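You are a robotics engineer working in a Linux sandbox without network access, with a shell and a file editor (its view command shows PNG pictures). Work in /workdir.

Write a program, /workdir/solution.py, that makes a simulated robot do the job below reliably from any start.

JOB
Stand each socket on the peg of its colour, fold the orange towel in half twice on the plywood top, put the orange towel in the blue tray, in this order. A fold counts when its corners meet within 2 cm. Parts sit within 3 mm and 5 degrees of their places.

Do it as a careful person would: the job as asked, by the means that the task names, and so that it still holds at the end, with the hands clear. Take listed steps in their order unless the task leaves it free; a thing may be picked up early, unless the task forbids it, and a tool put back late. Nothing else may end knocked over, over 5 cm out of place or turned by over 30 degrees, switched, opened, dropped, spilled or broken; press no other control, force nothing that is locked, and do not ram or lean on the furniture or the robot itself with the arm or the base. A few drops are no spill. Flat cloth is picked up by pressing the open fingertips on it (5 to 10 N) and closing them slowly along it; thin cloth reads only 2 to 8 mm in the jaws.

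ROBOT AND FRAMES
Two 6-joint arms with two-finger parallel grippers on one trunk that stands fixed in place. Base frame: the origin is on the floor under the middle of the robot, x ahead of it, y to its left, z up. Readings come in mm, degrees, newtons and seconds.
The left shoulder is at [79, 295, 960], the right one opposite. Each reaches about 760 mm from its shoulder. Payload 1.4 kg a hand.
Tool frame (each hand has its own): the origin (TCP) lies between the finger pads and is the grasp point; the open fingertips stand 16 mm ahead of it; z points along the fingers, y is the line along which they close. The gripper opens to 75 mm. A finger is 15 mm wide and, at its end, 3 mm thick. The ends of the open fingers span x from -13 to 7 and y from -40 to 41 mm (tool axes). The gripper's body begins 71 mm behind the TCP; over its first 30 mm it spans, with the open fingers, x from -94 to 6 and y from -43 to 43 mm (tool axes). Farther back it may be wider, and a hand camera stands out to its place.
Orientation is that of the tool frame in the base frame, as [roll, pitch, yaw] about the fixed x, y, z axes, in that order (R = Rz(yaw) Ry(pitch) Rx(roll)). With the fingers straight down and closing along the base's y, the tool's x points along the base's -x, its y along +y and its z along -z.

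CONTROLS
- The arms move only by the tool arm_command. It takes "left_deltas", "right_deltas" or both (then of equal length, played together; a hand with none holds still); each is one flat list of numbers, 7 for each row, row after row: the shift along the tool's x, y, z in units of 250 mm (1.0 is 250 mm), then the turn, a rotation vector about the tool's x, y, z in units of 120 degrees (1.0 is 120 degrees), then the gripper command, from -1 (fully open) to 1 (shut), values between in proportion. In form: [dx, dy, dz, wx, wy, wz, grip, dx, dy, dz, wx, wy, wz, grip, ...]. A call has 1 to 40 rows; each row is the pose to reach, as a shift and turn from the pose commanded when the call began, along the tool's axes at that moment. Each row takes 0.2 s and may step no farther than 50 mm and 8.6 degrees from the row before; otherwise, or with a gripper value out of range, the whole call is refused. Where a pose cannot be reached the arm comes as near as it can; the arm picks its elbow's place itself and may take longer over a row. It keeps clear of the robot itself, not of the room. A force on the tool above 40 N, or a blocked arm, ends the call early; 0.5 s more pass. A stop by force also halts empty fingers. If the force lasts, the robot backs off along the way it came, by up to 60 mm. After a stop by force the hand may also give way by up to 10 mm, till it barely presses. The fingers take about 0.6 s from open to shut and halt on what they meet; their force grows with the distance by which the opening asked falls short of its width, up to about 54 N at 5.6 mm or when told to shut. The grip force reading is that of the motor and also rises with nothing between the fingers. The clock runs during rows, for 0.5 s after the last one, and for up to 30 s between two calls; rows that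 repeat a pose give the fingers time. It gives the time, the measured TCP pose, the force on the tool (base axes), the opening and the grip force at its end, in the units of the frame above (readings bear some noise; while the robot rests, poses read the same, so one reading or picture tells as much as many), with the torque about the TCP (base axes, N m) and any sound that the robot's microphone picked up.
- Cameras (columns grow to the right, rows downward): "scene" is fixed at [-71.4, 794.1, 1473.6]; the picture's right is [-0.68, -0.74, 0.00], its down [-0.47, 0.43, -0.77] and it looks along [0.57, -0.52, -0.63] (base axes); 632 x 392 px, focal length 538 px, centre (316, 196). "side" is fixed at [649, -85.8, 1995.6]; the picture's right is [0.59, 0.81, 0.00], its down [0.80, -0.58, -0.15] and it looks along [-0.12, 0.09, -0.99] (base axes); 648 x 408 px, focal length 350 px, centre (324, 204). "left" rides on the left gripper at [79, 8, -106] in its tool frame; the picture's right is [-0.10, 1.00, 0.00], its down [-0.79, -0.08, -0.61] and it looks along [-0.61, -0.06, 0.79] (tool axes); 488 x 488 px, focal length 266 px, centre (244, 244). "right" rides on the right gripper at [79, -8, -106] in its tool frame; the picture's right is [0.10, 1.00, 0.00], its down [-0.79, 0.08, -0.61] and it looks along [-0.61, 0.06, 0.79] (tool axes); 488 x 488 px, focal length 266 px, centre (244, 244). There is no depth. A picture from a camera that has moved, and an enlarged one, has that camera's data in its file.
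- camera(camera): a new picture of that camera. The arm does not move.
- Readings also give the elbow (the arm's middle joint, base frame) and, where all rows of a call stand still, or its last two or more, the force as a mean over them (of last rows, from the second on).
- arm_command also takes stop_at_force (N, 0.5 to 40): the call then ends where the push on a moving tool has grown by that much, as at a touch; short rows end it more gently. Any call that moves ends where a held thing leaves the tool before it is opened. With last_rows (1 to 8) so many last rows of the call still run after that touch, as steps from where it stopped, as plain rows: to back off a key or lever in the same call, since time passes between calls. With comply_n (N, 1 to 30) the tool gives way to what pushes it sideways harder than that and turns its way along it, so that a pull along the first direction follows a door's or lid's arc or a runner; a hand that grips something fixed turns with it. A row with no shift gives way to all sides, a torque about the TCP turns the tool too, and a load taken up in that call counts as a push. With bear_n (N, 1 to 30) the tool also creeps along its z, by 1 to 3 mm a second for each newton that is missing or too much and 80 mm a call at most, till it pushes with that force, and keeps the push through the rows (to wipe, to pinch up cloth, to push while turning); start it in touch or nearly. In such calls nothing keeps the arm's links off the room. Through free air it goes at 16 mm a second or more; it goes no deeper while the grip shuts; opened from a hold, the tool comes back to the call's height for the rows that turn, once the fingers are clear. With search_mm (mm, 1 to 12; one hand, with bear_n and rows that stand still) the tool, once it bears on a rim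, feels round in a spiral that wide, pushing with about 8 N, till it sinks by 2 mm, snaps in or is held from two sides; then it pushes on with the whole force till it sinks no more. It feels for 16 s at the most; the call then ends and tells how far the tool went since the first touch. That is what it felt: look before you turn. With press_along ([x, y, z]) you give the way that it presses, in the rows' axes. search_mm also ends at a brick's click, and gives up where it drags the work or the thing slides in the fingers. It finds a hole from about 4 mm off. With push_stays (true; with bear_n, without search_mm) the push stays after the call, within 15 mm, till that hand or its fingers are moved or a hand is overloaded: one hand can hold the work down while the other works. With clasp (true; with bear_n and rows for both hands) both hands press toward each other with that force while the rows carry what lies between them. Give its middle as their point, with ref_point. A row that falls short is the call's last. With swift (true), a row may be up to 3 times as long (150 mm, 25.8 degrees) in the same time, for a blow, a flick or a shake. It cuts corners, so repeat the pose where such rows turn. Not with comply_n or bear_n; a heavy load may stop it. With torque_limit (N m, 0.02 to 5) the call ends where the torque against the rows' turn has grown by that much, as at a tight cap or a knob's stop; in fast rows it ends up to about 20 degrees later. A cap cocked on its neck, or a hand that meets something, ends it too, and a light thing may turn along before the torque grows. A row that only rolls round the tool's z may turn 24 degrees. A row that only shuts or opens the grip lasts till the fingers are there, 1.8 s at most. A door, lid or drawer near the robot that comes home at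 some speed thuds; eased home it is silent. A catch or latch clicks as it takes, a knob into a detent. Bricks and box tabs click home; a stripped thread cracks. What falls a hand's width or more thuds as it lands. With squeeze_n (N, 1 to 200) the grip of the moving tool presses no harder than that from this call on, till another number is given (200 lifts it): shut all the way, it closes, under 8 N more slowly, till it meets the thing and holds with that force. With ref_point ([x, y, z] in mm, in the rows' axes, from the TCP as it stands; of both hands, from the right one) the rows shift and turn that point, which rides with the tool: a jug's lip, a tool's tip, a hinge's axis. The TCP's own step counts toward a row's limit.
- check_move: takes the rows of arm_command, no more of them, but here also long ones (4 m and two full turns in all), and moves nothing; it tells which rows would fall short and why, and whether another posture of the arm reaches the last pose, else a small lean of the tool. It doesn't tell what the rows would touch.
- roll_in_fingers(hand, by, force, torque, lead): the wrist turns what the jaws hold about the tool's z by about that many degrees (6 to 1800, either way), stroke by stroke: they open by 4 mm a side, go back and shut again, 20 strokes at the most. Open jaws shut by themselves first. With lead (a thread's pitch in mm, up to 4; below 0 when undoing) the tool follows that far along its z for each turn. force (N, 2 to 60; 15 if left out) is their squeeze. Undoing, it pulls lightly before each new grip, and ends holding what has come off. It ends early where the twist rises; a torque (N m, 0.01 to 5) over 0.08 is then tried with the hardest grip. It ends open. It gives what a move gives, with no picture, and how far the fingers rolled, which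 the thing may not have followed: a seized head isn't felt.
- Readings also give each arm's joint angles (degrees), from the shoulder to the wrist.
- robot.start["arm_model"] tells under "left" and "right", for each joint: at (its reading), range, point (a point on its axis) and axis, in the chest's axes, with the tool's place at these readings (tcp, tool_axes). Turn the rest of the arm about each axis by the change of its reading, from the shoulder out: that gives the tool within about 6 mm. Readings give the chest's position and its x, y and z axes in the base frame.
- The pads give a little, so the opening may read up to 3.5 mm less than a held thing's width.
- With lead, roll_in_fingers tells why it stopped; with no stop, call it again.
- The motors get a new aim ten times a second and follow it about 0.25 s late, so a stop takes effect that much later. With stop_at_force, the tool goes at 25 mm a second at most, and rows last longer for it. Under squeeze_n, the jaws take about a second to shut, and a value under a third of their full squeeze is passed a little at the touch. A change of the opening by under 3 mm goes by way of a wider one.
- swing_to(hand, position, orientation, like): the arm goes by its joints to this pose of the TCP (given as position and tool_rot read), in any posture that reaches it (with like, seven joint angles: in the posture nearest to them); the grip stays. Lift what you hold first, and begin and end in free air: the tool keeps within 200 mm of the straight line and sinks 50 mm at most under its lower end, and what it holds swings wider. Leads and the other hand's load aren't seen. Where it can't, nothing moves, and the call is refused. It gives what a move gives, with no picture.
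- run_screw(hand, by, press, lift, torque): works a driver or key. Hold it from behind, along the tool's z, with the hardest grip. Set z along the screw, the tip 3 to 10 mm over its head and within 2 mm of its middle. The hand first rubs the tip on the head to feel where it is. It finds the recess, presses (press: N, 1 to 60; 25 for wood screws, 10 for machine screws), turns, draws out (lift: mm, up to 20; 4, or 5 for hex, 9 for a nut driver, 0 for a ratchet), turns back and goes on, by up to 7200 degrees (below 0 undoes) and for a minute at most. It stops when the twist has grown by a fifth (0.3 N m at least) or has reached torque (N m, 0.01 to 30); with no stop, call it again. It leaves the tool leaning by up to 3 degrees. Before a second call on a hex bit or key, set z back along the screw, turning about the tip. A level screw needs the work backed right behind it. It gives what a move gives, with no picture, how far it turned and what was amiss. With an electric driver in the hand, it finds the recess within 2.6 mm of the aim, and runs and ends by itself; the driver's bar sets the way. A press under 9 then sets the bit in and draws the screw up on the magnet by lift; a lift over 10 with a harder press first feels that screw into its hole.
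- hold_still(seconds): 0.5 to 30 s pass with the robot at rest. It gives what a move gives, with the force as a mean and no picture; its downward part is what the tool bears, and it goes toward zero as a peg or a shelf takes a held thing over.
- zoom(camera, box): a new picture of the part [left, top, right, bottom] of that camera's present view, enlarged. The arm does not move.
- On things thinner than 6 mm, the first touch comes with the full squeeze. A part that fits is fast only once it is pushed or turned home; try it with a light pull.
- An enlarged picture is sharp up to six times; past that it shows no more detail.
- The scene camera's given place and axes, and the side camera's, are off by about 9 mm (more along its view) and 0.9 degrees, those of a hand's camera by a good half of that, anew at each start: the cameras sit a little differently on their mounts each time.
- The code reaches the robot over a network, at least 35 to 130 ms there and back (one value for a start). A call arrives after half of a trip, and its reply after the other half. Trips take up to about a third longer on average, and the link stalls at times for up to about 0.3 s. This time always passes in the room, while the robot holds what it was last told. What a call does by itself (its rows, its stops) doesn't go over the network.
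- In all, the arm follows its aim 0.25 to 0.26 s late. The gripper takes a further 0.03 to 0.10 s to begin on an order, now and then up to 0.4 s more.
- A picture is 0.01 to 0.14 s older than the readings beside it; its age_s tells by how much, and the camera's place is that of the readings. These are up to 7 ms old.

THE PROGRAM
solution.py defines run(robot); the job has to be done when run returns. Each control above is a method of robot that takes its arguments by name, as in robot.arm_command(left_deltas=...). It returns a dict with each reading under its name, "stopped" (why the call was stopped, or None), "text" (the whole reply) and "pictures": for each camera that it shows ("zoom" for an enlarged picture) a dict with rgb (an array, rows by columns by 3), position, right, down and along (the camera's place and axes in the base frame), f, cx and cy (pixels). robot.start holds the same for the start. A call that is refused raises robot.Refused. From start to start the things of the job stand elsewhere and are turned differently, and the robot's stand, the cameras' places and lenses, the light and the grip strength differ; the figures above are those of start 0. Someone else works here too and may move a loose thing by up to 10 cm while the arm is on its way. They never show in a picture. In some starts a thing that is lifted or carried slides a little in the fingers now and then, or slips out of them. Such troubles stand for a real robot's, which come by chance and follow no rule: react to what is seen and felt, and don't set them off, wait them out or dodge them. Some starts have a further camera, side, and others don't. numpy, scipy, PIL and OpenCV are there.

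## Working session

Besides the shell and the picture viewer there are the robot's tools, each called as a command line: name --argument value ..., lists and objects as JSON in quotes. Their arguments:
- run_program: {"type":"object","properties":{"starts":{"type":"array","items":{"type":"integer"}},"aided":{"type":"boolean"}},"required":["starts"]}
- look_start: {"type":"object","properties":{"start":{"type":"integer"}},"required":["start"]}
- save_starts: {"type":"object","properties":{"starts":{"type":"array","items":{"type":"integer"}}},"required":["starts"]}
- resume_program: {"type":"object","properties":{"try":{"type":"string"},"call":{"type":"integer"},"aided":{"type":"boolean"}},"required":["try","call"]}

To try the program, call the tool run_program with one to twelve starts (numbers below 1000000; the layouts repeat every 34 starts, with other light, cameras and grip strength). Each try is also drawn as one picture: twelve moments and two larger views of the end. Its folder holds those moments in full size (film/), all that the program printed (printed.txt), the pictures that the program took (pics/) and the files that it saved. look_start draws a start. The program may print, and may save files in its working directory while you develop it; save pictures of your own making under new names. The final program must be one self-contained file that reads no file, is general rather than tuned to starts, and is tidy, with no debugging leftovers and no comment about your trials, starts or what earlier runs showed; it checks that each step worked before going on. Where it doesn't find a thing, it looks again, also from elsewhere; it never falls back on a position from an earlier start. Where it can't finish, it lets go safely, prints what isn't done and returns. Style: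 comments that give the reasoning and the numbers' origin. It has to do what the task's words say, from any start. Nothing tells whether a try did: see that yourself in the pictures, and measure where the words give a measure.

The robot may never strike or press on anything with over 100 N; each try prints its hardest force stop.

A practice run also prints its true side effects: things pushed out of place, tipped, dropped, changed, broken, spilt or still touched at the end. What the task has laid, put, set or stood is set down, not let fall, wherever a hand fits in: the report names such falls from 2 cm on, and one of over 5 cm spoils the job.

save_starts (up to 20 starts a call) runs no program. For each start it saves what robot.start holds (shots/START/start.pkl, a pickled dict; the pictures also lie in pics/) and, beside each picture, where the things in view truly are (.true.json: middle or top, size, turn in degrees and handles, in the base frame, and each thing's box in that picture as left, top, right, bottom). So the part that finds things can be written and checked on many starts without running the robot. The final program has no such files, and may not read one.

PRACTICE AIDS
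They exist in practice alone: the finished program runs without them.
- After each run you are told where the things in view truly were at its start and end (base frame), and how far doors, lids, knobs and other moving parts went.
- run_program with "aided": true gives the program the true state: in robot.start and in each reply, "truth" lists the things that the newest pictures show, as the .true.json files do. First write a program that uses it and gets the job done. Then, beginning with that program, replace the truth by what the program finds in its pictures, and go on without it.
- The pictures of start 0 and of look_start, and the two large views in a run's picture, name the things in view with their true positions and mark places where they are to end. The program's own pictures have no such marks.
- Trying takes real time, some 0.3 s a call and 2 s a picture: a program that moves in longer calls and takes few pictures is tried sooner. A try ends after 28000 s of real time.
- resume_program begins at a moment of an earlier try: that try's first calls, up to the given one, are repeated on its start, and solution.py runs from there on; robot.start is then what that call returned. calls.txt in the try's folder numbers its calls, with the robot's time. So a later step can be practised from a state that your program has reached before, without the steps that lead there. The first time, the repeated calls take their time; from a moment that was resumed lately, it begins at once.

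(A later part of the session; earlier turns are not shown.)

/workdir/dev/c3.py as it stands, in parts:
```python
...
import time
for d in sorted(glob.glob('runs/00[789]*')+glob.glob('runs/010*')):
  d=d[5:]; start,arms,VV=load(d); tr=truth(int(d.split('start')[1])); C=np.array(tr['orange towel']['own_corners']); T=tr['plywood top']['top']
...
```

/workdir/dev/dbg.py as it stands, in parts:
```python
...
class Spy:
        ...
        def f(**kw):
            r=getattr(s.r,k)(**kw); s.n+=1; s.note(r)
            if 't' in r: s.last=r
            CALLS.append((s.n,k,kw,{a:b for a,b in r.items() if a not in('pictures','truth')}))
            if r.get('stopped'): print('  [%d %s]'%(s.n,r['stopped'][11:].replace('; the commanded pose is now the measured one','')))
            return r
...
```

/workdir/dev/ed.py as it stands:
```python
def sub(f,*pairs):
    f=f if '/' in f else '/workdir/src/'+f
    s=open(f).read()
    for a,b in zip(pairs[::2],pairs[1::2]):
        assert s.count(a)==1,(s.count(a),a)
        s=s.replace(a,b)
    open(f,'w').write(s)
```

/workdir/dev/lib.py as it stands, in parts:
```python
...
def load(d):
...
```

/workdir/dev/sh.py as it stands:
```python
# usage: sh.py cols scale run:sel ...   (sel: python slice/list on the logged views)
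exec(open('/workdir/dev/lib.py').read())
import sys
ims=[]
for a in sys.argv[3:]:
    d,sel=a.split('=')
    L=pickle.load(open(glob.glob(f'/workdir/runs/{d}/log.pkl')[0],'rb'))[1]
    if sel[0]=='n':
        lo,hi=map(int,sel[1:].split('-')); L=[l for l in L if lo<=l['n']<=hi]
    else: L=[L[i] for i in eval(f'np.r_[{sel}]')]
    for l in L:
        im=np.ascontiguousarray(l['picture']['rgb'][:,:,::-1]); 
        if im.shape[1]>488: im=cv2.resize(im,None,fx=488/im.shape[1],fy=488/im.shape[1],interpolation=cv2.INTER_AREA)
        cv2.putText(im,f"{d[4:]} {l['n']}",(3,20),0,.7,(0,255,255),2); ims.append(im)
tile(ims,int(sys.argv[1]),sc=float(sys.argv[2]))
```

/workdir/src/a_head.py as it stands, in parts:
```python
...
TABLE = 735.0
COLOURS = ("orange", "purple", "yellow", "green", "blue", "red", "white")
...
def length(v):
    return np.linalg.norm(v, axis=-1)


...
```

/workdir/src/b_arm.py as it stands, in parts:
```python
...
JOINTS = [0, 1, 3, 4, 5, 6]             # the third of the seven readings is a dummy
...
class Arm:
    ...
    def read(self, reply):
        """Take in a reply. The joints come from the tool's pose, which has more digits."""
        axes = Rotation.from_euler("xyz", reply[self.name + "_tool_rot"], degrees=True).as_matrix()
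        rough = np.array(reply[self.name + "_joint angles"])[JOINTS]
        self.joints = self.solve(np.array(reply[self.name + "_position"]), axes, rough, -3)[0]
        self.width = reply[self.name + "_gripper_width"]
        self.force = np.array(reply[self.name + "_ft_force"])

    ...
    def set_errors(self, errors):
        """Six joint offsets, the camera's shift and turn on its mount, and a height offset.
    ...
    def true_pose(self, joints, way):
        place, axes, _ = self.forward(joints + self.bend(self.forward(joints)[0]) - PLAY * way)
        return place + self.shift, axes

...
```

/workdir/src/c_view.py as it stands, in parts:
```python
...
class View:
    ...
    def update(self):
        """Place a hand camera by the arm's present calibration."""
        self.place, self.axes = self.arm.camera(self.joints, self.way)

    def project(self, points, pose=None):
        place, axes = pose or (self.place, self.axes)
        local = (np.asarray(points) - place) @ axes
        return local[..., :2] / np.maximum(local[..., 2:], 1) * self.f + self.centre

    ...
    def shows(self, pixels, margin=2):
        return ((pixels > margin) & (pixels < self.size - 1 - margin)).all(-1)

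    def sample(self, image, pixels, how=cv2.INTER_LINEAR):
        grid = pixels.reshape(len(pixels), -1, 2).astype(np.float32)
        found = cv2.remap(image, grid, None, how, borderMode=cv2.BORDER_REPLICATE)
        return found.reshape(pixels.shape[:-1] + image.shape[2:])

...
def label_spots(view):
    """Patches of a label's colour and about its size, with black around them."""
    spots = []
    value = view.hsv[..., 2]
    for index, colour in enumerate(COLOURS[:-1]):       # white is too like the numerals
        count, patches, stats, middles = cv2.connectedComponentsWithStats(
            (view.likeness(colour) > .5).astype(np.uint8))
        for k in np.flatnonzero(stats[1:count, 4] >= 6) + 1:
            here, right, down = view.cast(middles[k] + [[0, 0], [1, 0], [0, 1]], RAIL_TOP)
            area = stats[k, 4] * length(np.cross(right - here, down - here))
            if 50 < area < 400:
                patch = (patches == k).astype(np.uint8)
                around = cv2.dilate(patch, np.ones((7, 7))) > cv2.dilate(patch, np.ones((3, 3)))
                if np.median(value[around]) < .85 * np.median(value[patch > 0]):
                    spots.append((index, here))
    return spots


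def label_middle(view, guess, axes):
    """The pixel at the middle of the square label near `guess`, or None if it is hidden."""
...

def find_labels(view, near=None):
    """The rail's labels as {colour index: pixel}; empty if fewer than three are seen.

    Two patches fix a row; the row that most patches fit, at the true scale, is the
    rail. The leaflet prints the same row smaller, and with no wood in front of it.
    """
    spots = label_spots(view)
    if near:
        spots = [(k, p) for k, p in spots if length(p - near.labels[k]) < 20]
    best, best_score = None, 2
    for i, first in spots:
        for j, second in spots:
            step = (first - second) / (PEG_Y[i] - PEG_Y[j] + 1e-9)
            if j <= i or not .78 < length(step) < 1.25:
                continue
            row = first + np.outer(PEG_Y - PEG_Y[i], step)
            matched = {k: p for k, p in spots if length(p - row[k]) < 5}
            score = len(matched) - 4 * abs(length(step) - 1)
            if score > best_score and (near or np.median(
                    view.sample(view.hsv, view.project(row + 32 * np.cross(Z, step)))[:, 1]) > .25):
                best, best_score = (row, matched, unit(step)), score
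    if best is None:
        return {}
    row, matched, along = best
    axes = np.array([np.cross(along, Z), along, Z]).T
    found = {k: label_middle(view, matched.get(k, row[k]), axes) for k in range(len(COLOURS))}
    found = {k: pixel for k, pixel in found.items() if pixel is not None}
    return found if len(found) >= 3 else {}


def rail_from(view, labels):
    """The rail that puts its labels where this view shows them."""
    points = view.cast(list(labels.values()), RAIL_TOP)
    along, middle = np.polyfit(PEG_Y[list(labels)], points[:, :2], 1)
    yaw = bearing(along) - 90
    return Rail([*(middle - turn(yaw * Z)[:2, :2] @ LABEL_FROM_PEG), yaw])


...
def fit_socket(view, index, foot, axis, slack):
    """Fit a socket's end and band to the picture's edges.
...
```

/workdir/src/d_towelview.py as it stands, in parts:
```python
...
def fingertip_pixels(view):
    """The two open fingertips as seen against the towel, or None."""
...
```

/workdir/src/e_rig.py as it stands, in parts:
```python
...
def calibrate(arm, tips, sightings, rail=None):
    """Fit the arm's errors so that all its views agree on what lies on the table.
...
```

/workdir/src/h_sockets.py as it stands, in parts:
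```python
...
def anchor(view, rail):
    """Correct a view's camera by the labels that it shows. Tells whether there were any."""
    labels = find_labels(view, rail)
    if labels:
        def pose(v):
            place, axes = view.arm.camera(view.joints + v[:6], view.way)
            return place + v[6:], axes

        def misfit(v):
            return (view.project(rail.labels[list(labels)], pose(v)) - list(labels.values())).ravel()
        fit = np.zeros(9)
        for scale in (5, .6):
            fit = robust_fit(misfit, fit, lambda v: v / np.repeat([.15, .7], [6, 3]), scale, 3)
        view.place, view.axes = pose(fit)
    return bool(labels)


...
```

```bash
cd /workdir && python3 - <<'EOF'
exec(open('/workdir/dev/lib.py').read())
np.set_printoptions(precision=2,suppress=True,linewidth=200,floatmode='fixed',sign=' ')
n=6
D=pickle.load(open(f'runs/011_start{n}/d.pkl','rb')); C=pickle.load(open(f'runs/011_start{n}/calls.pkl','rb'))
start,arms,_=load(f'011_start{n}'); arm=arms['left']
for d,c in list(zip(D,C[2:]))[:36]:
    q=np.array(c[3]['left_joint angles'])[JOINTS]
    print('%-6s'%d[0],d[2]-q,d[1]-q,np.array(c[3]['left_position']),np.array(c[3]['left_tool_rot']))
print(C[5][3].keys())
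EOF
```

```text
far    [ 0.00 -0.02 -0.06  0.03 -0.09 -0.01] [ 0.12  0.69 -0.72 -0.16 -0.43  0.34] [ 453.40  349.90  874.80] [-179.50   27.20 -174.90]
up1    [-0.02 -0.03  0.04 -0.01 -0.01 -0.02] [ 0.12  0.99 -0.12  0.34 -0.19  0.44] [ 449.40  341.60  848.20] [ 179.30   25.40 -174.20]
back   [-0.05  0.02  0.03  0.05  0.01 -0.04] [-0.38 -0.81 -1.12  0.84 -1.03 -0.06] [ 449.30  343.70  853.90] [ 179.60   25.20 -174.80]
up2    [ 0.02  0.04  0.00 -0.05  0.06  0.03] [ 0.22  1.09 -0.02  0.44 -0.19  0.54] [ 450.80  342.40  849.20] [ 179.20   25.70 -174.20]
back   [ 0.01 -0.02 -0.08  0.10 -0.02 -0.09] [-0.38 -0.51 -1.42  0.84 -1.03 -0.26] [ 448.60  343.00  855.10] [ 179.70   25.30 -174.70]
up4    [-0.04 -0.05  0.04 -0.09 -0.02 -0.04] [ 0.12  0.89  0.08 -0.06 -0.19  0.44] [ 449.20  341.70  848.30] [ 179.30   25.20 -174.20]
back   [-0.05  0.02  0.05  0.03 -0.04 -0.03] [-0.28 -0.81 -0.62  0.44 -1.13  0.04] [ 450.60  344.80  855.90] [ 179.50   25.30 -174.80]
both1  [-0.03  0.03 -0.04  0.11  0.08  0.08] [ 0.12  0.89  0.18  0.44 -0.39  0.54] [ 451.30  342.70  849.00] [ 179.00   25.60 -174.20]
both2  [-0.01  0.03  0.07 -0.09 -0.11 -0.01] [ 0.12  0.69  0.38  0.34 -0.39  0.44] [ 452.00  342.10  848.30] [ 179.20   25.60 -174.20]
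creep  [-0.03  0.06 -0.11  0.05 -0.02 -0.03] [ 0.12  0.79  0.38  0.24 -0.19  0.54] [ 451.90  341.50  848.30] [ 179.20   25.50 -174.30]
creep  [-0.00 -0.01 -0.04  0.05  0.04 -0.01] [ 0.12  0.79  0.18  0.24 -0.09  0.54] [ 450.00  340.50  846.40] [ 179.20   25.20 -174.30]
creep  [-0.08 -0.04  0.01  0.03 -0.07 -0.01] [ 0.02  0.69  0.38  0.04 -0.29  0.54] [ 449.30  339.60  844.40] [ 179.00   24.90 -174.30]
creep  [ 0.01  0.06 -0.03  0.09 -0.07 -0.06] [ 0.02  0.69  0.58 -0.06 -0.39  0.44] [ 448.50  337.30  840.70] [ 178.70   24.50 -174.30]
rev    [ 0.01 -0.02 -0.04  0.07 -0.01 -0.05] [ 0.02  0.26  0.06  0.49 -0.45  0.32] [ 448.30  337.60  840.50] [ 178.80   24.60 -174.30]
rev    [ 0.03 -0.05  0.01 -0.04 -0.06  0.05] [-0.08 -0.16 -0.27  0.64 -0.81  0.09] [ 447.70  337.50  840.40] [ 178.80   24.50 -174.20]
rev    [-0.07 -0.03 -0.10  0.04  0.02 -0.01] [-0.08 -0.59 -0.59  0.99 -0.87  0.07] [ 447.90  338.70  840.70] [ 178.80   24.50 -174.30]
rev    [ 0.01  0.01 -0.04  0.04  0.04 -0.05] [-0.28 -0.91 -0.52  0.64 -1.23 -0.26] [ 447.40  337.80  842.00] [ 178.70   24.20 -174.40]
rev    [-0.05 -0.05 -0.01  0.06 -0.06 -0.08] [-0.28 -0.84 -0.64  0.89 -1.39 -0.28] [ 449.00  338.60  846.30] [ 178.80   24.80 -174.50]
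far    [-0.02 -0.06  0.07  0.01  0.02 -0.03] [-0.38 -0.52  0.70 -0.55 -1.03 -0.46] [ 336.70  460.40  849.00] [-179.80   26.80 -151.30]
up1    [-0.09  0.03 -0.03  0.01 -0.03 -0.03] [-0.18  0.98  0.50 -0.45 -0.29  0.04] [ 329.90  450.40  829.60] [ 179.40   25.10 -150.80]
back   [-0.03 -0.01  0.01  0.09 -0.04  0.02] [-0.78 -0.42 -0.10  0.15 -1.43 -0.56] [ 333.30  453.50  838.50] [ 179.50   25.80 -151.40]
up2    [ 0.02 -0.07  0.01  0.06 -0.01 -0.00] [-0.08  0.68  0.30  0.25 -0.29  0.24] [ 330.30  450.80  828.20] [ 179.30   25.30 -151.00]
back   [-0.07 -0.00 -0.04 -0.06 -0.03 -0.08] [-0.28 -0.72 -0.90  0.95 -0.73 -0.26] [ 331.10  453.70  834.50] [-180.00   25.70 -151.30]
up4    [ 0.02 -0.10  0.12 -0.02  0.01  0.02] [ 0.32  0.68  0.30  0.15  0.21  0.44] [ 329.20  451.20  827.80] [ 179.70   25.20 -150.80]
back   [-0.06 -0.03 -0.10  0.04 -0.00  0.05] [-0.18 -0.82 -0.80  0.75 -0.63  0.04] [ 330.70  453.90  834.60] [ 180.00   25.50 -151.40]
both1  [ 0.06  0.00 -0.05  0.05  0.01  0.03] [ 0.22  0.98  0.20  0.35  0.11  0.24] [ 330.80  451.40  829.30] [ 179.70   25.60 -150.70]
both2  [ 0.04  0.03  0.04 -0.08  0.11  0.04] [ 0.32  0.78  0.60 -0.05  0.21  0.44] [ 330.80  452.30  829.20] [ 179.60   25.40 -150.80]
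creep  [-0.03  0.06  0.00 -0.06 -0.07 -0.04] [ 0.32  0.88  0.40 -0.05  0.21  0.44] [ 329.70  451.20  828.00] [ 179.70   25.20 -150.80]
creep  [ 0.01  0.02 -0.04  0.02 -0.06  0.00] [ 0.42  0.98  0.10  0.15  0.31  0.54] [ 328.50  450.30  826.80] [ 179.70   25.10 -150.80]
creep  [ 0.01  0.00  0.01 -0.01 -0.09 -0.03] [ 0.32  0.88  0.30  0.15  0.21  0.34] [ 329.00  449.30  825.40] [ 179.60   25.00 -150.70]
creep  [ 0.00 -0.06  0.01 -0.03  0.01  0.01] [ 0.12  0.48  0.50  0.05 -0.09  0.34] [ 328.00  447.40  821.20] [ 179.00   24.40 -150.80]
rev    [-0.04  0.04 -0.05  0.02 -0.05 -0.02] [ 0.22  0.16  0.17  0.40 -0.25  0.22] [ 327.70  448.30  821.40] [ 179.10   24.40 -150.70]
rev    [-0.09  0.01 -0.04  0.05 -0.07 -0.06] [ 0.02 -0.27 -0.15  0.75 -0.51 -0.01] [ 327.80  448.00  821.50] [ 179.10   24.40 -150.80]
rev    [-0.06  0.01  0.01 -0.01 -0.04 -0.01] [ 0.12 -0.49 -0.48  0.80 -0.47 -0.03] [ 326.90  447.80  822.00] [ 179.30   24.30 -150.80]
rev    [-0.01 -0.06 -0.06  0.02 -0.04 -0.05] [ 0.02 -0.52 -0.60  0.95 -0.73 -0.06] [ 328.70  448.70  825.30] [ 179.20   24.80 -151.10]
rev    [ 0.02  0.06 -0.02  0.06 -0.03 -0.02] [-0.18 -0.74 -0.63  1.00 -1.09 -0.28] [ 329.40  448.60  826.50] [ 179.10   24.80 -151.20]
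dict_keys(['stopped', 'text', 't', 'left_position', 'left_tool_rot', 'left_ft_force', 'left_torque', 'left_gripper_width', 'left_grip_force', 'left_joint angles', 'left_elbow', 'right_position', 'right_tool_rot', 'right_ft_force', 'right_torque', 'right_gripper_width', 'right_grip_force', 'right_joint angles', 'right_elbow', "left joints allow a turn about the tool's z of", 'chest position', 'chest axes'])
```

```bash
cd /workdir && grep -H variant runs/009*/printed.txt; cat runs/009_start18/printed.txt | cut -c1-220; python3 - <<'EOF'
import pickle
C=pickle.load(open('runs/011_start6/calls.pkl','rb')); print(C[-9][3],C[-1][3])
for s in (18,22,24,32):
  L=pickle.load(open(f'runs/009_start{s}/log.pkl','rb'))[1]; print(s,[(l['n'],(l['arm'] or 'f')[0]) for l in L][17:])
EOF
```

```text
runs/009_start10/printed.txt:39 variant edge 8 across high
runs/009_start17/printed.txt:40 variant edge2 22 along low
runs/009_start18/printed.txt:40 variant edge2 8 edge corner
runs/009_start22/printed.txt:40 variant edge 22 edge high
runs/009_start24/printed.txt:39 variant diag 8 along corner
runs/009_start32/printed.txt:40 variant along 8 edge low
runs/009_start7/printed.txt:39 variant along 22 across low
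[2, 3, 2, 1, 1, 1, 0]
[2, 3, 2, 2, 2, 1, 2]
40 variant edge2 8 edge corner
  [47 row 11 (left hand): the held thing left the tool]
w 0.0
w 1.6
w 6.4
66 lifted [[282, 162, 845], [281, -178, 871], [532, -159, 736], [495, 214, 736]] 0.76 885.0 {}
w 1.6 1.6
71 over [[429, 188, 770], [461, -157, 799], [527, -161, 736], [495, 214, 736]] 0.52 813.0 {}
76 laid [[456, 184, 738], [506, -150, 750], [532, -159, 736], [501, 213, 736]] 0.5 763.0 {}
84 fold1 [[452, 186, 741], [519, -148, 739], [531, -159, 736], [500, 213, 736]] 0.5 758.0 {}
   gaps [-48. -27.   5.] [-12.  11.   3.]
w 3.2
w 3.2
96 lifted [[510, 138, 757], [492, -177, 882], [567, -193, 736], [494, 170, 736]] 0.45 886.0 {}
100 over [[511, 138, 757], [461, 49, 815], [578, -49, 736], [494, 170, 736]] 0.32 823.0 {}
104 laid [[514, 138, 756], [447, 103, 757], [548, -20, 736], [497, 170, 736]] 0.3 766.0 {}
110 fold2 [[514, 136, 755], [473, 111, 744], [549, -24, 736], [496, 168, 736]] 0.3 767.0 {}
   gaps [[18.0, -32.0], [-23.0, -57.0], [53.0, -192.0]]
w 2.0
123 carried [[649, -282, 744], [573, -458, 963], [612, -365, 742], [481, -135, 736]] 0.33 976.0 {}
w 2.0
131 end [[651, -265, 741], [641, -278, 743], [616, -350, 742], [482, -138, 736]] 0.33 778.0 {}
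   gaps [[169.0, -127.0], [159.0, -140.0], [134.0, -212.0]]
{'stopped': None, 'text': "left hand would fall short: row 1 (row 1: the arm would meet the robot's body; short by 53.0 mm and 4.0 degrees; no clear posture reaches the last pose from here; it does with the tool turned by [-2.0, 15.0, 0.0] degrees about the base axes)", 'left hand would fall short': "row 1 (row 1: the arm would meet the robot's body; short by 53.0 mm and 4.0 degrees; no clear posture reaches the last pose from here; it does with the tool turned by [-2.0, 15.0, 0.0] degrees about the base axes)"} {'stopped': None, 'text': 'every row is in reach', 'every row is in reach': ''}
18 [(39, 'r'), (42, 'l'), (51, 'l'), (58, 'r'), (67, 'f'), (68, 'l'), (69, 'r'), (72, 'f'), (73, 'l'), (74, 'r'), (77, 'l'), (78, 'r'), (81, 'l'), (82, 'r'), (85, 'f'), (87, 'r'), (94, 'r'), (97, 'r'), (98, 'f'), (101, 'r'), (102, 'f'), (105, 'r'), (108, 'r'), (111, 'f'), (113, 'r'), (120, 'r'), (124, 'f'), (125, 'r'), (130, 'r')]
22 [(39, 'r'), (42, 'l'), (48, 'r'), (56, 'f'), (57, 'l'), (58, 'r'), (61, 'f'), (62, 'l'), (63, 'r'), (66, 'l'), (67, 'r'), (70, 'l'), (71, 'r'), (74, 'f'), (76, 'r'), (82, 'r'), (85, 'r'), (86, 'f'), (89, 'r'), (90, 'f'), (93, 'r'), (96, 'r'), (99, 'f'), (101, 'r'), (113, 'r'), (116, 'f'), (117, 'r'), (122, 'r')]
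24 [(41, 'l'), (49, 'r'), (59, 'f'), (60, 'l'), (61, 'r'), (64, 'f'), (65, 'l'), (66, 'r'), (69, 'l'), (70, 'r'), (73, 'l'), (74, 'r'), (77, 'f'), (79, 'r'), (85, 'r'), (88, 'r'), (89, 'f'), (92, 'r'), (93, 'f'), (96, 'r'), (99, 'r'), (102, 'f'), (104, 'r'), (114, 'r'), (118, 'f'), (119, 'r'), (124, 'r')]
32 [(39, 'r'), (42, 'l'), (51, 'l'), (60, 'r'), (67, 'r'), (75, 'f'), (76, 'l'), (77, 'r'), (80, 'f'), (81, 'l'), (82, 'r'), (85, 'l'), (86, 'r'), (89, 'l'), (90, 'r'), (93, 'f'), (95, 'r'), (103, 'r'), (106, 'r'), (107, 'f'), (110, 'r'), (111, 'f'), (114, 'r'), (117, 'r'), (120, 'f'), (122, 'r'), (130, 'r'), (133, 'f'), (134, 'r'), (139, 'r')]
```

```bash
cd /workdir && python3 dev/sh.py 5 .62 009_start32=n60-139; cut -c1-200 runs/009_start32/printed.txt | tail -28
```

```text
[2, 2, 2, 2, 3, 2, 1]
[2, 2, 2, 2, 1, 1, 1]
40 variant along 8 edge low
  [47 row 11 (left hand): the held thing left the tool]
w 0.0
  [57 row 10 (left hand): the held thing left the tool]
w 2.4
w 0.0
w 1.9
74 lifted [[275, 99, 850], [285, -190, 736], [602, -158, 736], [511, 180, 736]] 0.84 881.0 {}
w 2.4 0.0
79 over [[453, 125, 779], [388, -188, 736], [601, -159, 736], [510, 180, 736]] 0.57 808.0 {}
84 laid [[501, 148, 739], [390, -161, 736], [597, -161, 736], [518, 180, 736]] 0.52 780.0 {}
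92 fold1 [[504, 156, 737], [390, -161, 737], [597, -161, 736], [518, 180, 736]] 0.53 780.0 {}
   gaps [-14. -24.   1.] [-207.    0.    1.]
w 0.0
w 0.0
105 lifted [[504, 156, 737], [390, -161, 737], [597, -161, 736], [518, 180, 736]] 0.53 780.0 {}
109 over [[504, 156, 737], [390, -161, 737], [597, -161, 736], [518, 180, 736]] 0.53 780.0 {}
113 laid [[504, 156, 737], [390, -161, 737], [597, -161, 736], [518, 180, 736]] 0.53 780.0 {}
119 fold2 [[504, 156, 737], [390, -161, 737], [597, -161, 736], [518, 180, 736]] 0.53 780.0 {}
   gaps [[-14.0, -24.0], [-128.0, -341.0], [79.0, -341.0]]
w 2.9
132 carried [[585, -159, 766], [474, -276, 736], [635, -229, 736], [585, -123, 736]] 0.21 864.0 {}
w 2.9
140 end [[608, -310, 743], [531, -344, 740], [645, -290, 740], [628, -259, 740]] 0.32 781.0 {}
   gaps [[-20.0, -51.0], [-97.0, -85.0], [17.0, -31.0]]
```

View /workdir/view/a.png

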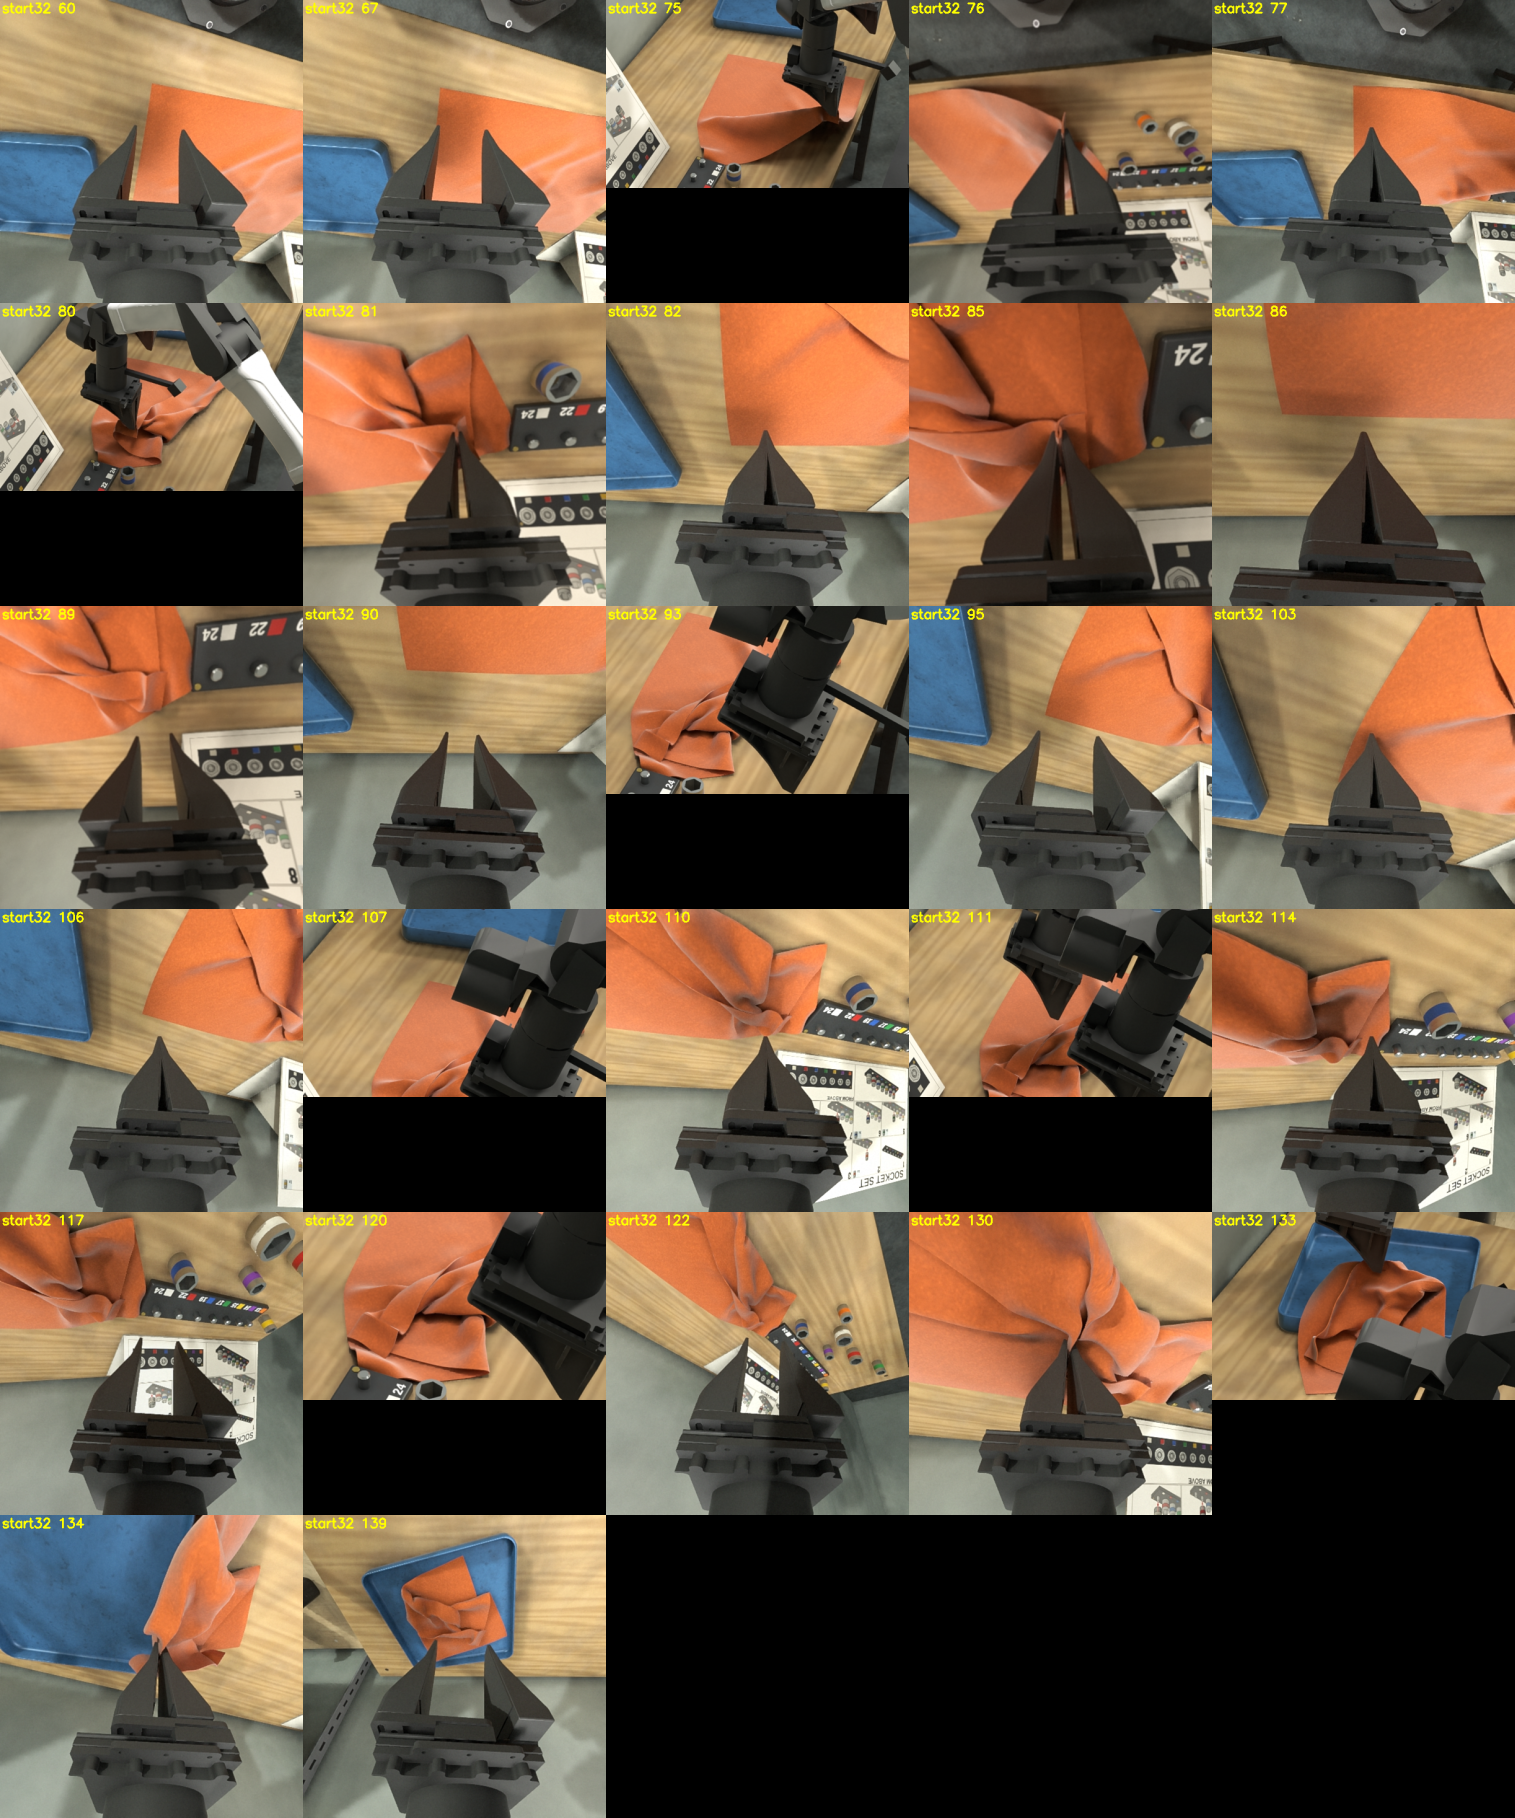

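```bash
cd /workdir && python3 dev/sh.py 5 .6 009_start10=n56-76 009_start22=n76-122; cut -c1-200 runs/009_start10/printed.txt | sed -n 3,12p;  cut -c1-200 runs/009_start22/printed.txt | tail -18
```

```text
39 variant edge 8 across high
w 2.7
w 2.4
54 lifted [[293, 127, 872], [290, -232, 872], [520, -234, 736], [510, 139, 736]] 0.76 886.0 {}
w 2.7 2.4
59 over [[426, 134, 796], [430, -234, 802], [520, -234, 736], [510, 139, 736]] 0.52 815.0 {}
64 laid [[475, 137, 743], [481, -232, 746], [520, -233, 736], [510, 139, 736]] 0.51 759.0 {}
72 fold1 [[507, 136, 742], [512, -232, 752], [520, -233, 736], [510, 139, 736]] 0.51 752.0 {}
   gaps [-3. -3.  6.] [-8.  1. 16.]
w 2.7
w 2.3 2.3
60 over [[416, 80, 794], [420, -292, 798], [505, -292, 736], [499, 81, 736]] 0.52 812.0 {}
65 laid [[462, 79, 755], [466, -290, 761], [506, -292, 736], [499, 81, 736]] 0.51 775.0 {}
73 fold1 [[449, 82, 739], [452, -294, 742], [506, -292, 736], [499, 81, 736]] 0.51 750.0 {}
   gaps [-50.   1.   3.] [-54.  -2.   6.]
w 4.9
w 4.6
84 lifted [[453, 1, 739], [451, -285, 880], [492, -309, 873], [503, 3, 736]] 0.41 898.0 {}
88 over [[453, 2, 739], [451, -90, 812], [495, -111, 806], [503, 3, 736]] 0.27 830.0 {}
92 laid [[451, 2, 740], [451, -37, 757], [498, -57, 752], [503, 3, 736]] 0.25 775.0 {}
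98 fold2 [[446, 1, 738], [446, 2, 754], [505, -5, 761], [503, 3, 736]] 0.25 761.0 {}
   gaps [[-57.0, -2.0], [-57.0, -1.0], [2.0, -8.0]]
  [110 row 8 (right hand): the held thing left the tool]
w 7.6
115 carried [[509, -384, 766], [503, -375, 773], [568, -361, 808], [563, -402, 772]] 0.07 966.0 {}
w 6.8
123 end [[508, -409, 742], [493, -385, 740], [545, -410, 740], [507, -490, 740]] 0.24 768.0 {}
   gaps [[1.0, 81.0], [-14.0, 105.0], [38.0, 80.0]]
```

View /workdir/view/a.png

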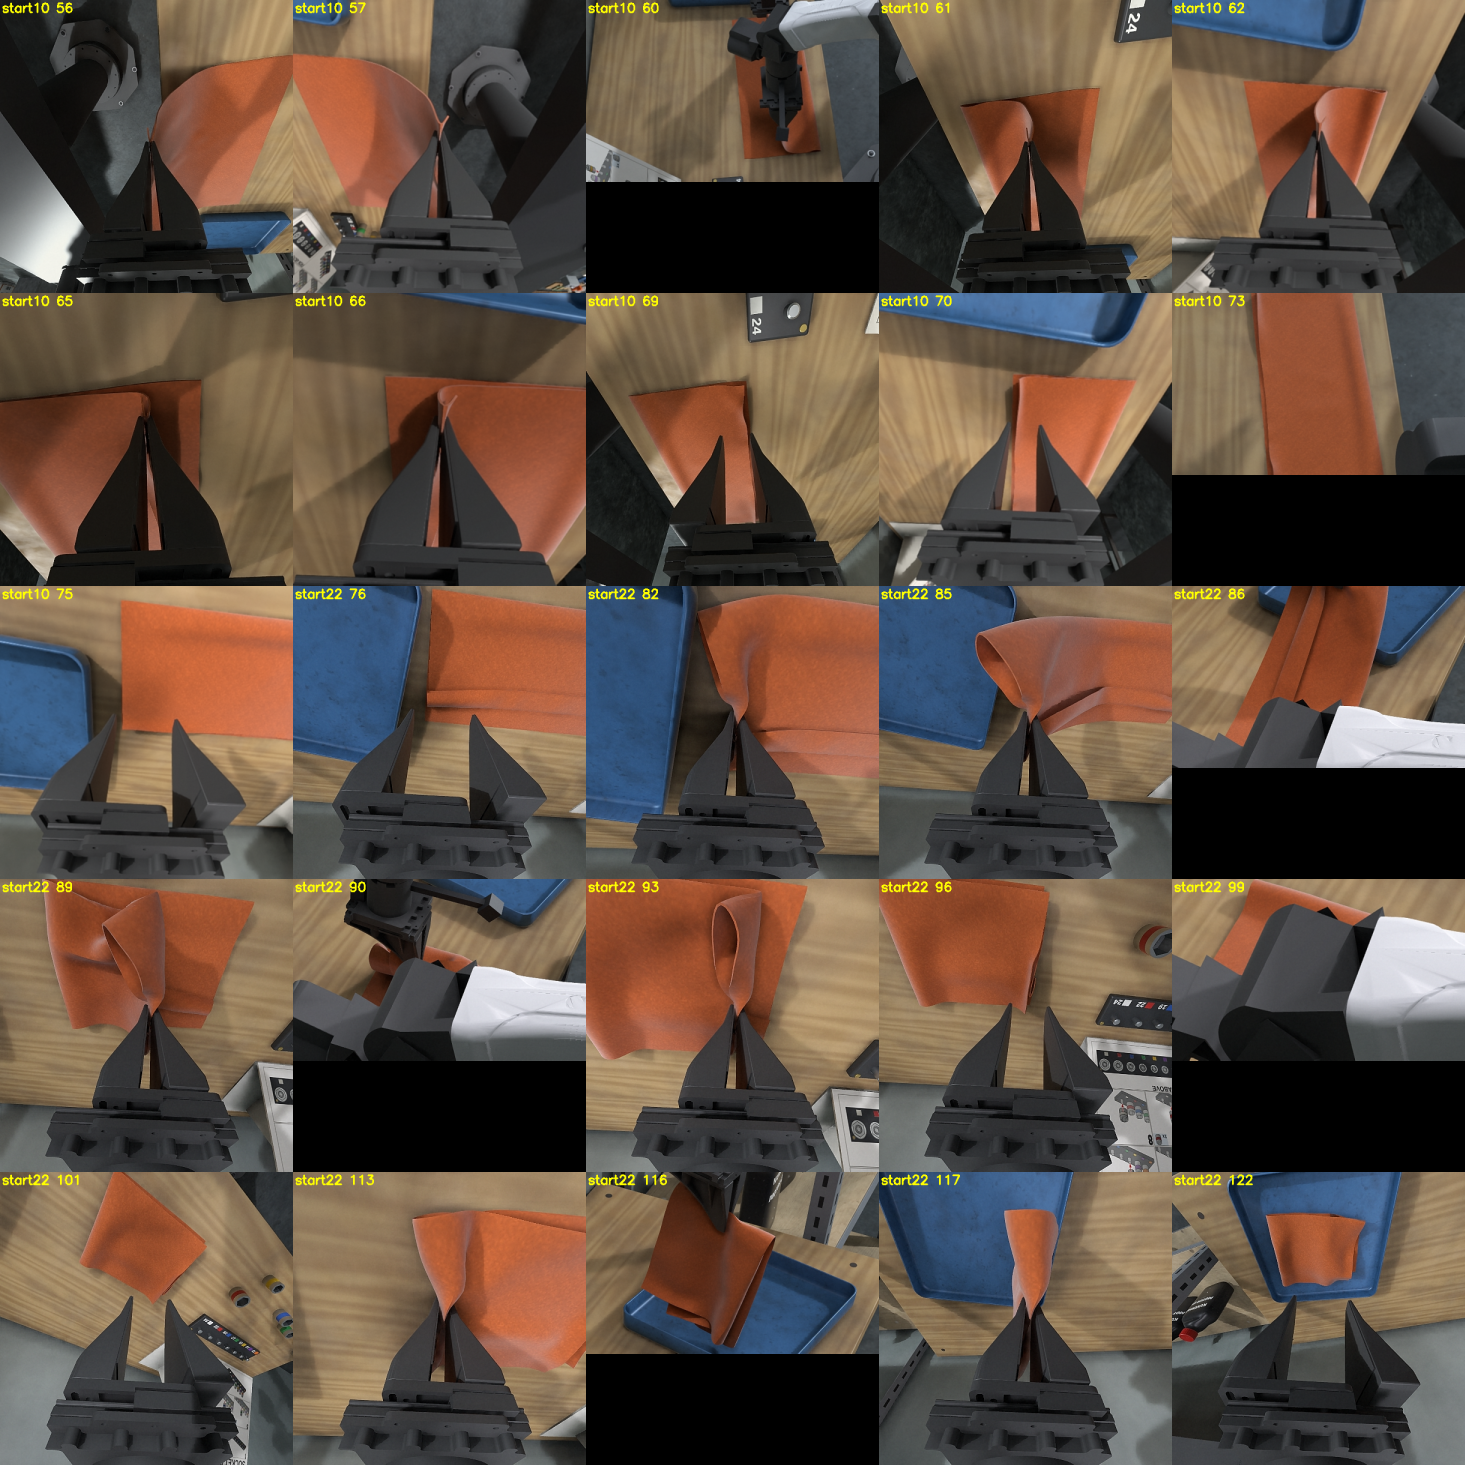

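```bash
cd /workdir && cat > /tmp/p.py <<'EOF'
exec(open('/workdir/dev/ed.py').read())
sub('h_sockets.py',"""    labels = find_labels(view, rail)
    if labels:""","""    labels = {k: label_middle(view, rail.labels[k], rail.axes)
              for k in np.flatnonzero(view.shows(view.project(rail.labels)))}
    labels = {k: pixel for k, pixel in labels.items() if pixel is not None}
    if labels:""","return bool(labels)","return len(labels)")
sub('c_view.py',"def find_labels(view, near=None):","def find_labels(view):","""    if near:
        spots = [(k, p) for k, p in spots if length(p - near.labels[k]) < 20]
""","","""(near or np.median(
                    view.sample(view.hsv, view.project(row + 32 * np.cross(Z, step)))[:, 1]) > .25):""","""np.median(
                    view.sample(view.hsv, view.project(row + 32 * np.cross(Z, step)))[:, 1]) > .25:""")
EOF
python3 /tmp/p.py; cat > dev/s1.py <<'EOF'
exec(open('/workdir/dev/lib.py').read())
import time
np.set_printoptions(precision=1,floatmode='fixed',sign=' ')
for d in sorted(glob.glob('runs/010*')):
    d=d[5:]; start,arms,VV=load(d); arm=arms['left']; A=[v for v in VV if v.arm is arm]; V=A[:9]
    arm.set_errors(np.zeros(13)); [v.update() for v in V]; tips=V[0],fingertip_pixels(V[0])
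    S=[(v,{('label',k):p for k,p in find_labels(v).items()}) for v in V[1:]]; S=[s for s in S if s[1]]
    rail,_,m=calibrate(arm,tips,S,rail_from(S[0][0],find_labels(S[0][0]))); [v.update() for v in A]
    byn={v.n:v for v in A}; print(d)
    for line in open(f'runs/{d}/printed.txt'):
        w=line.split()
        if len(w)<2: continue
        if w[1] in COLOURS: k=COLOURS.index(w[1])
        if w[1]=='hover': hv=byn[int(w[0])-1]
        if w[1]=='held': pv=byn[int(w[0])]; h=np.array(line.split('[')[1].split(']')[0].split(),float)
        if w[1]=='down':
            v=byn[int(w[0])+1]; out=[]
            for x in (pv,hv,v):
                p,R=arm.true_pose(x.joints,x.way); f,a,g=fit_socket(x,k,p+R@h,Z,[3,1,3,2,2,.01]); out.append((f-p-R@h)[[0,2]])
                if x is pv: zz=f[2]-TABLE
            p0=v.place; loc=v.axes.T@(f-v.place); n=anchor(v,rail)
            print(' ',k,'z %.1f'%zz,*out,n,v.place+v.axes@loc-rail.pegs[k],round(g,2),end=' ')
        if w[1]=='true':
            v=byn[int(w[0])]; n=anchor(v,rail); f,a,g=fit_socket(v,k,rail.pegs[k],Z,[3,3,.5,2,2,.01]); print(n,f-rail.pegs[k],round(g,2),' '.join(w[2:]))
EOF
python3 dev/s1.py
```

```text
010_start11
  1 z 1.2 [ 0.1 -0.2] [ 0.1 -0.2] [-0.1 -0.2] 3 [-1.0 -0.4  0.4] 0.77 3 [-1.3 -0.7  0.9] 0.83 [ 1. -0.6 747. ]
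  2 z 0.8 [ 0.2 -0.3] [ 0.5 -0.4] [ 0.3 -0.4] 3 [-0.2 -0.0 -0.6] 0.8 3 [-0.5 -0.2  0.0] 0.97 [ 1. 0. 747.]
  3 z 0.6 [ 0.3 -0.3] [ 0.0  0.1] [ 0.2 -0.1] 3 [-0.2 -0.5 -0.6] 0.73 3 [-0.8 -0.7  0.2] 0.97 [ 1. -1. 747.]
  5 z 0.7 [ 0.2 -0.2] [ 0.3 -0.2] [ 0.4 -0.4] 3 [-0.6 -0.2 -0.6] 0.73 3 [-1.1 -0.1  0.1] 0.92 [ 0. 0.2 747. ]
  6 z -0.1 [ 0.4 -0.4] [ 0.3 -0.3] [ 0.2 -0.2] 1 [-0.2 -0.8 -1.1] 0.85 1 [-0.8 -0.6 -0.4] 0.92 [ 0. -0.6 747. ]
010_start13
  0 z 1.5 [-0.3  0.4] [-0.3  0.2] [-0.3  0.1] 2 [-2.7  1.4 -2.3] 0.8 3 [-1.9  1.3  0.2] 0.98 [ -1. -0.8 747. ]
  1 z -1.7 [ 1.3 -1.5] [ 0.7 -0.8] [ 1.1 -1.2] 3 [ 8.9 -1.1 12.0] 0.76 3 [ 2.6 -1.2 -0.1] 0.24 [ 45. -1.6 726. ]
  2 z 0.3 [ 0.0 -0.1] [-1.1  0.8] [-1.0  0.5] 3 [ 0.3  0.4  2.3] 0.79 3 [-1.7  0.4  0.2] 1.0 [ 0. 0. 747.]
  3 z 0.9 [-1.2  0.4] [-0.3  0.1] [-0.1 -0.0] 3 [-0.0  0.2 -0.8] 0.73 3 [-0.8  0.4  0.2] 0.95 [ 0. 0. 747.]
  5 z 0.9 [-0.0 -0.1] [-0.2 -0.1] [-0.1 -0.2] 2 [ 8.4 -3.6 14.1] 0.88 1 [-0.2 -1.7  0.0] 0.08 [ 55. -26.8 735. ]
  6 z 0.2 [ 0.2 -0.3] [ 0.4 -0.6] [-0.3  0.5] 2 [ 0.6 -0.8  8.8] 0.82 2 [ 0.3 -0.4  0.1] 0.15 [ 1. 0.4 747. ]
010_start17
  0 z 1.0 [ 0.0 -0.1] [ 0.1 -0.1] [-0.1  0.0] 2 [  1.0   0.0  12.7] 0.92 2 [-1.6 -0.6  0.1] 1.0 [ 0. 0.2 747. ]
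  2 z 0.6 [ 0.1 -0.1] [ 0.1 -0.1] [ 0.2 -0.5] 3 [-0.4 -0.8 -0.8] 0.77 3 [-1.1 -0.8  0.0] 1.0 [ 0. -1. 747.]
  3 z 1.3 [ 0.2 -0.1] [ 0.1 -0.1] [ 0.2 -0.1] 3 [-1.3 -0.8  0.0] 0.76 3 [-1.1 -0.7  0.3] 1.0 [ 0. -1. 747.]
  4 z 1.8 [ 0.1 -0.1] [ 0.1 -0.0] [ 0.1 -0.3] 3 [-0.6 -0.1 -0.2] 0.79 3 [-0.8 -0.0  0.4] 0.98 [ 1. 0.4 747. ]
  5 z 1.3 [-0.0 -0.0] [ 0.0  0.0] [ 0.0 -0.1] 3 [-1.1 -0.5  0.0] 0.77 3 [-1.1 -0.6  0.4] 1.0 [ 1. -0.8 747. ]
  6 z 0.7 [ 0.3 -0.1] [ 0.3 -0.2] [ 0.2 -0.1] 2 [-1.7 -0.0  0.5] 0.79 2 [-1.7  0.3  0.1] 0.98 [ 0. 0.4 747. ]
010_start6
  0 z -0.0 [-0.2  0.1] [-0.1  0.0] [-0.4  0.2] 2 [-0.9  0.1  0.9] 0.74 2 [-0.9  0.3  0.2] 1.0 [ 0. 0.2 747. ]
  1 z 0.4 [ 0.2 -0.1] [ 0.3 -0.2] [ 0.5 -0.5] 3 [-1.3 -0.7  0.4] 0.73 3 [-1.5 -0.5  1.0] 0.94 [ 0. -0.6 747. ]
  2 z 0.0 [ 0.1 -0.0] [-0.0  0.0] [-0.1  0.1] 3 [ 0.1 -0.1 12.2] 0.89 3 [-1.4 -0.5  0.3] 1.0 [ 0. 0. 747.]
  3 z -0.2 [ 0.1  0.0] [ 0.1  0.1] [ 0.1  0.0] 3 [-0.5 -0.0  0.2] 0.91 3 [-0.7  0.0  0.6] 0.97 [ 1. 0. 747.]
  5 z -0.2 [-0.0  0.0] [-0.2  0.2] [-0.1  0.1] 2 [ 0.1  0.0  0.7] 0.89 2 [-0.9  0.5  0.5] 0.98 [ 1. 0.2 747. ]
  6 z 0.7 [-0.0 -0.0] [-0.0 -0.4] [-0.1 -0.4] 1 [ 0.2 -0.3 -0.4] 0.71 1 [-0.2  1.0 -0.2] 0.95 [ 0. -0.6 747. ]
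010_start9
  0 z 1.4 [-0.0 -0.1] [ 0.1 -0.1] [ 0.3 -0.2] 2 [-1.4  1.3  1.2] 0.89 2 [-2.4  1.2  0.2] 0.98 [ 0. 0.2 747. ]
  1 z 1.9 [-0.3  0.1] [-0.5  0.5] [-0.5  0.4] 3 [-1.2  1.1 -0.1] 0.79 3 [-1.0 -0.5  0.7] 0.95 [ 1. 0.4 747. ]
  3 z 0.7 [ 0.1 -0.1] [ 0.1 -0.1] [ 1.3 -1.5] 3 [ 0.4 -0.5 -1.2] 0.76 3 [-0.7 -0.6  0.3] 1.0 [ 1. 0. 747.]
  4 z -0.2 [ 0.4 -0.4] [ 0.2 -0.2] [ 1.0 -1.3] 3 [ 0.2 -0.0 -1.0] 0.73 3 [-0.7  0.0  0.2] 0.94 [ 1. 0.4 747. ]
  5 z 1.5 [ 0.1 -0.1] [ 0.1 -0.1] [ 0.2 -0.2] 3 [-0.3 -0.3 -0.4] 0.77 3 [-0.6 -0.3  0.2] 1.0 [ 1. 0.2 747. ]
```

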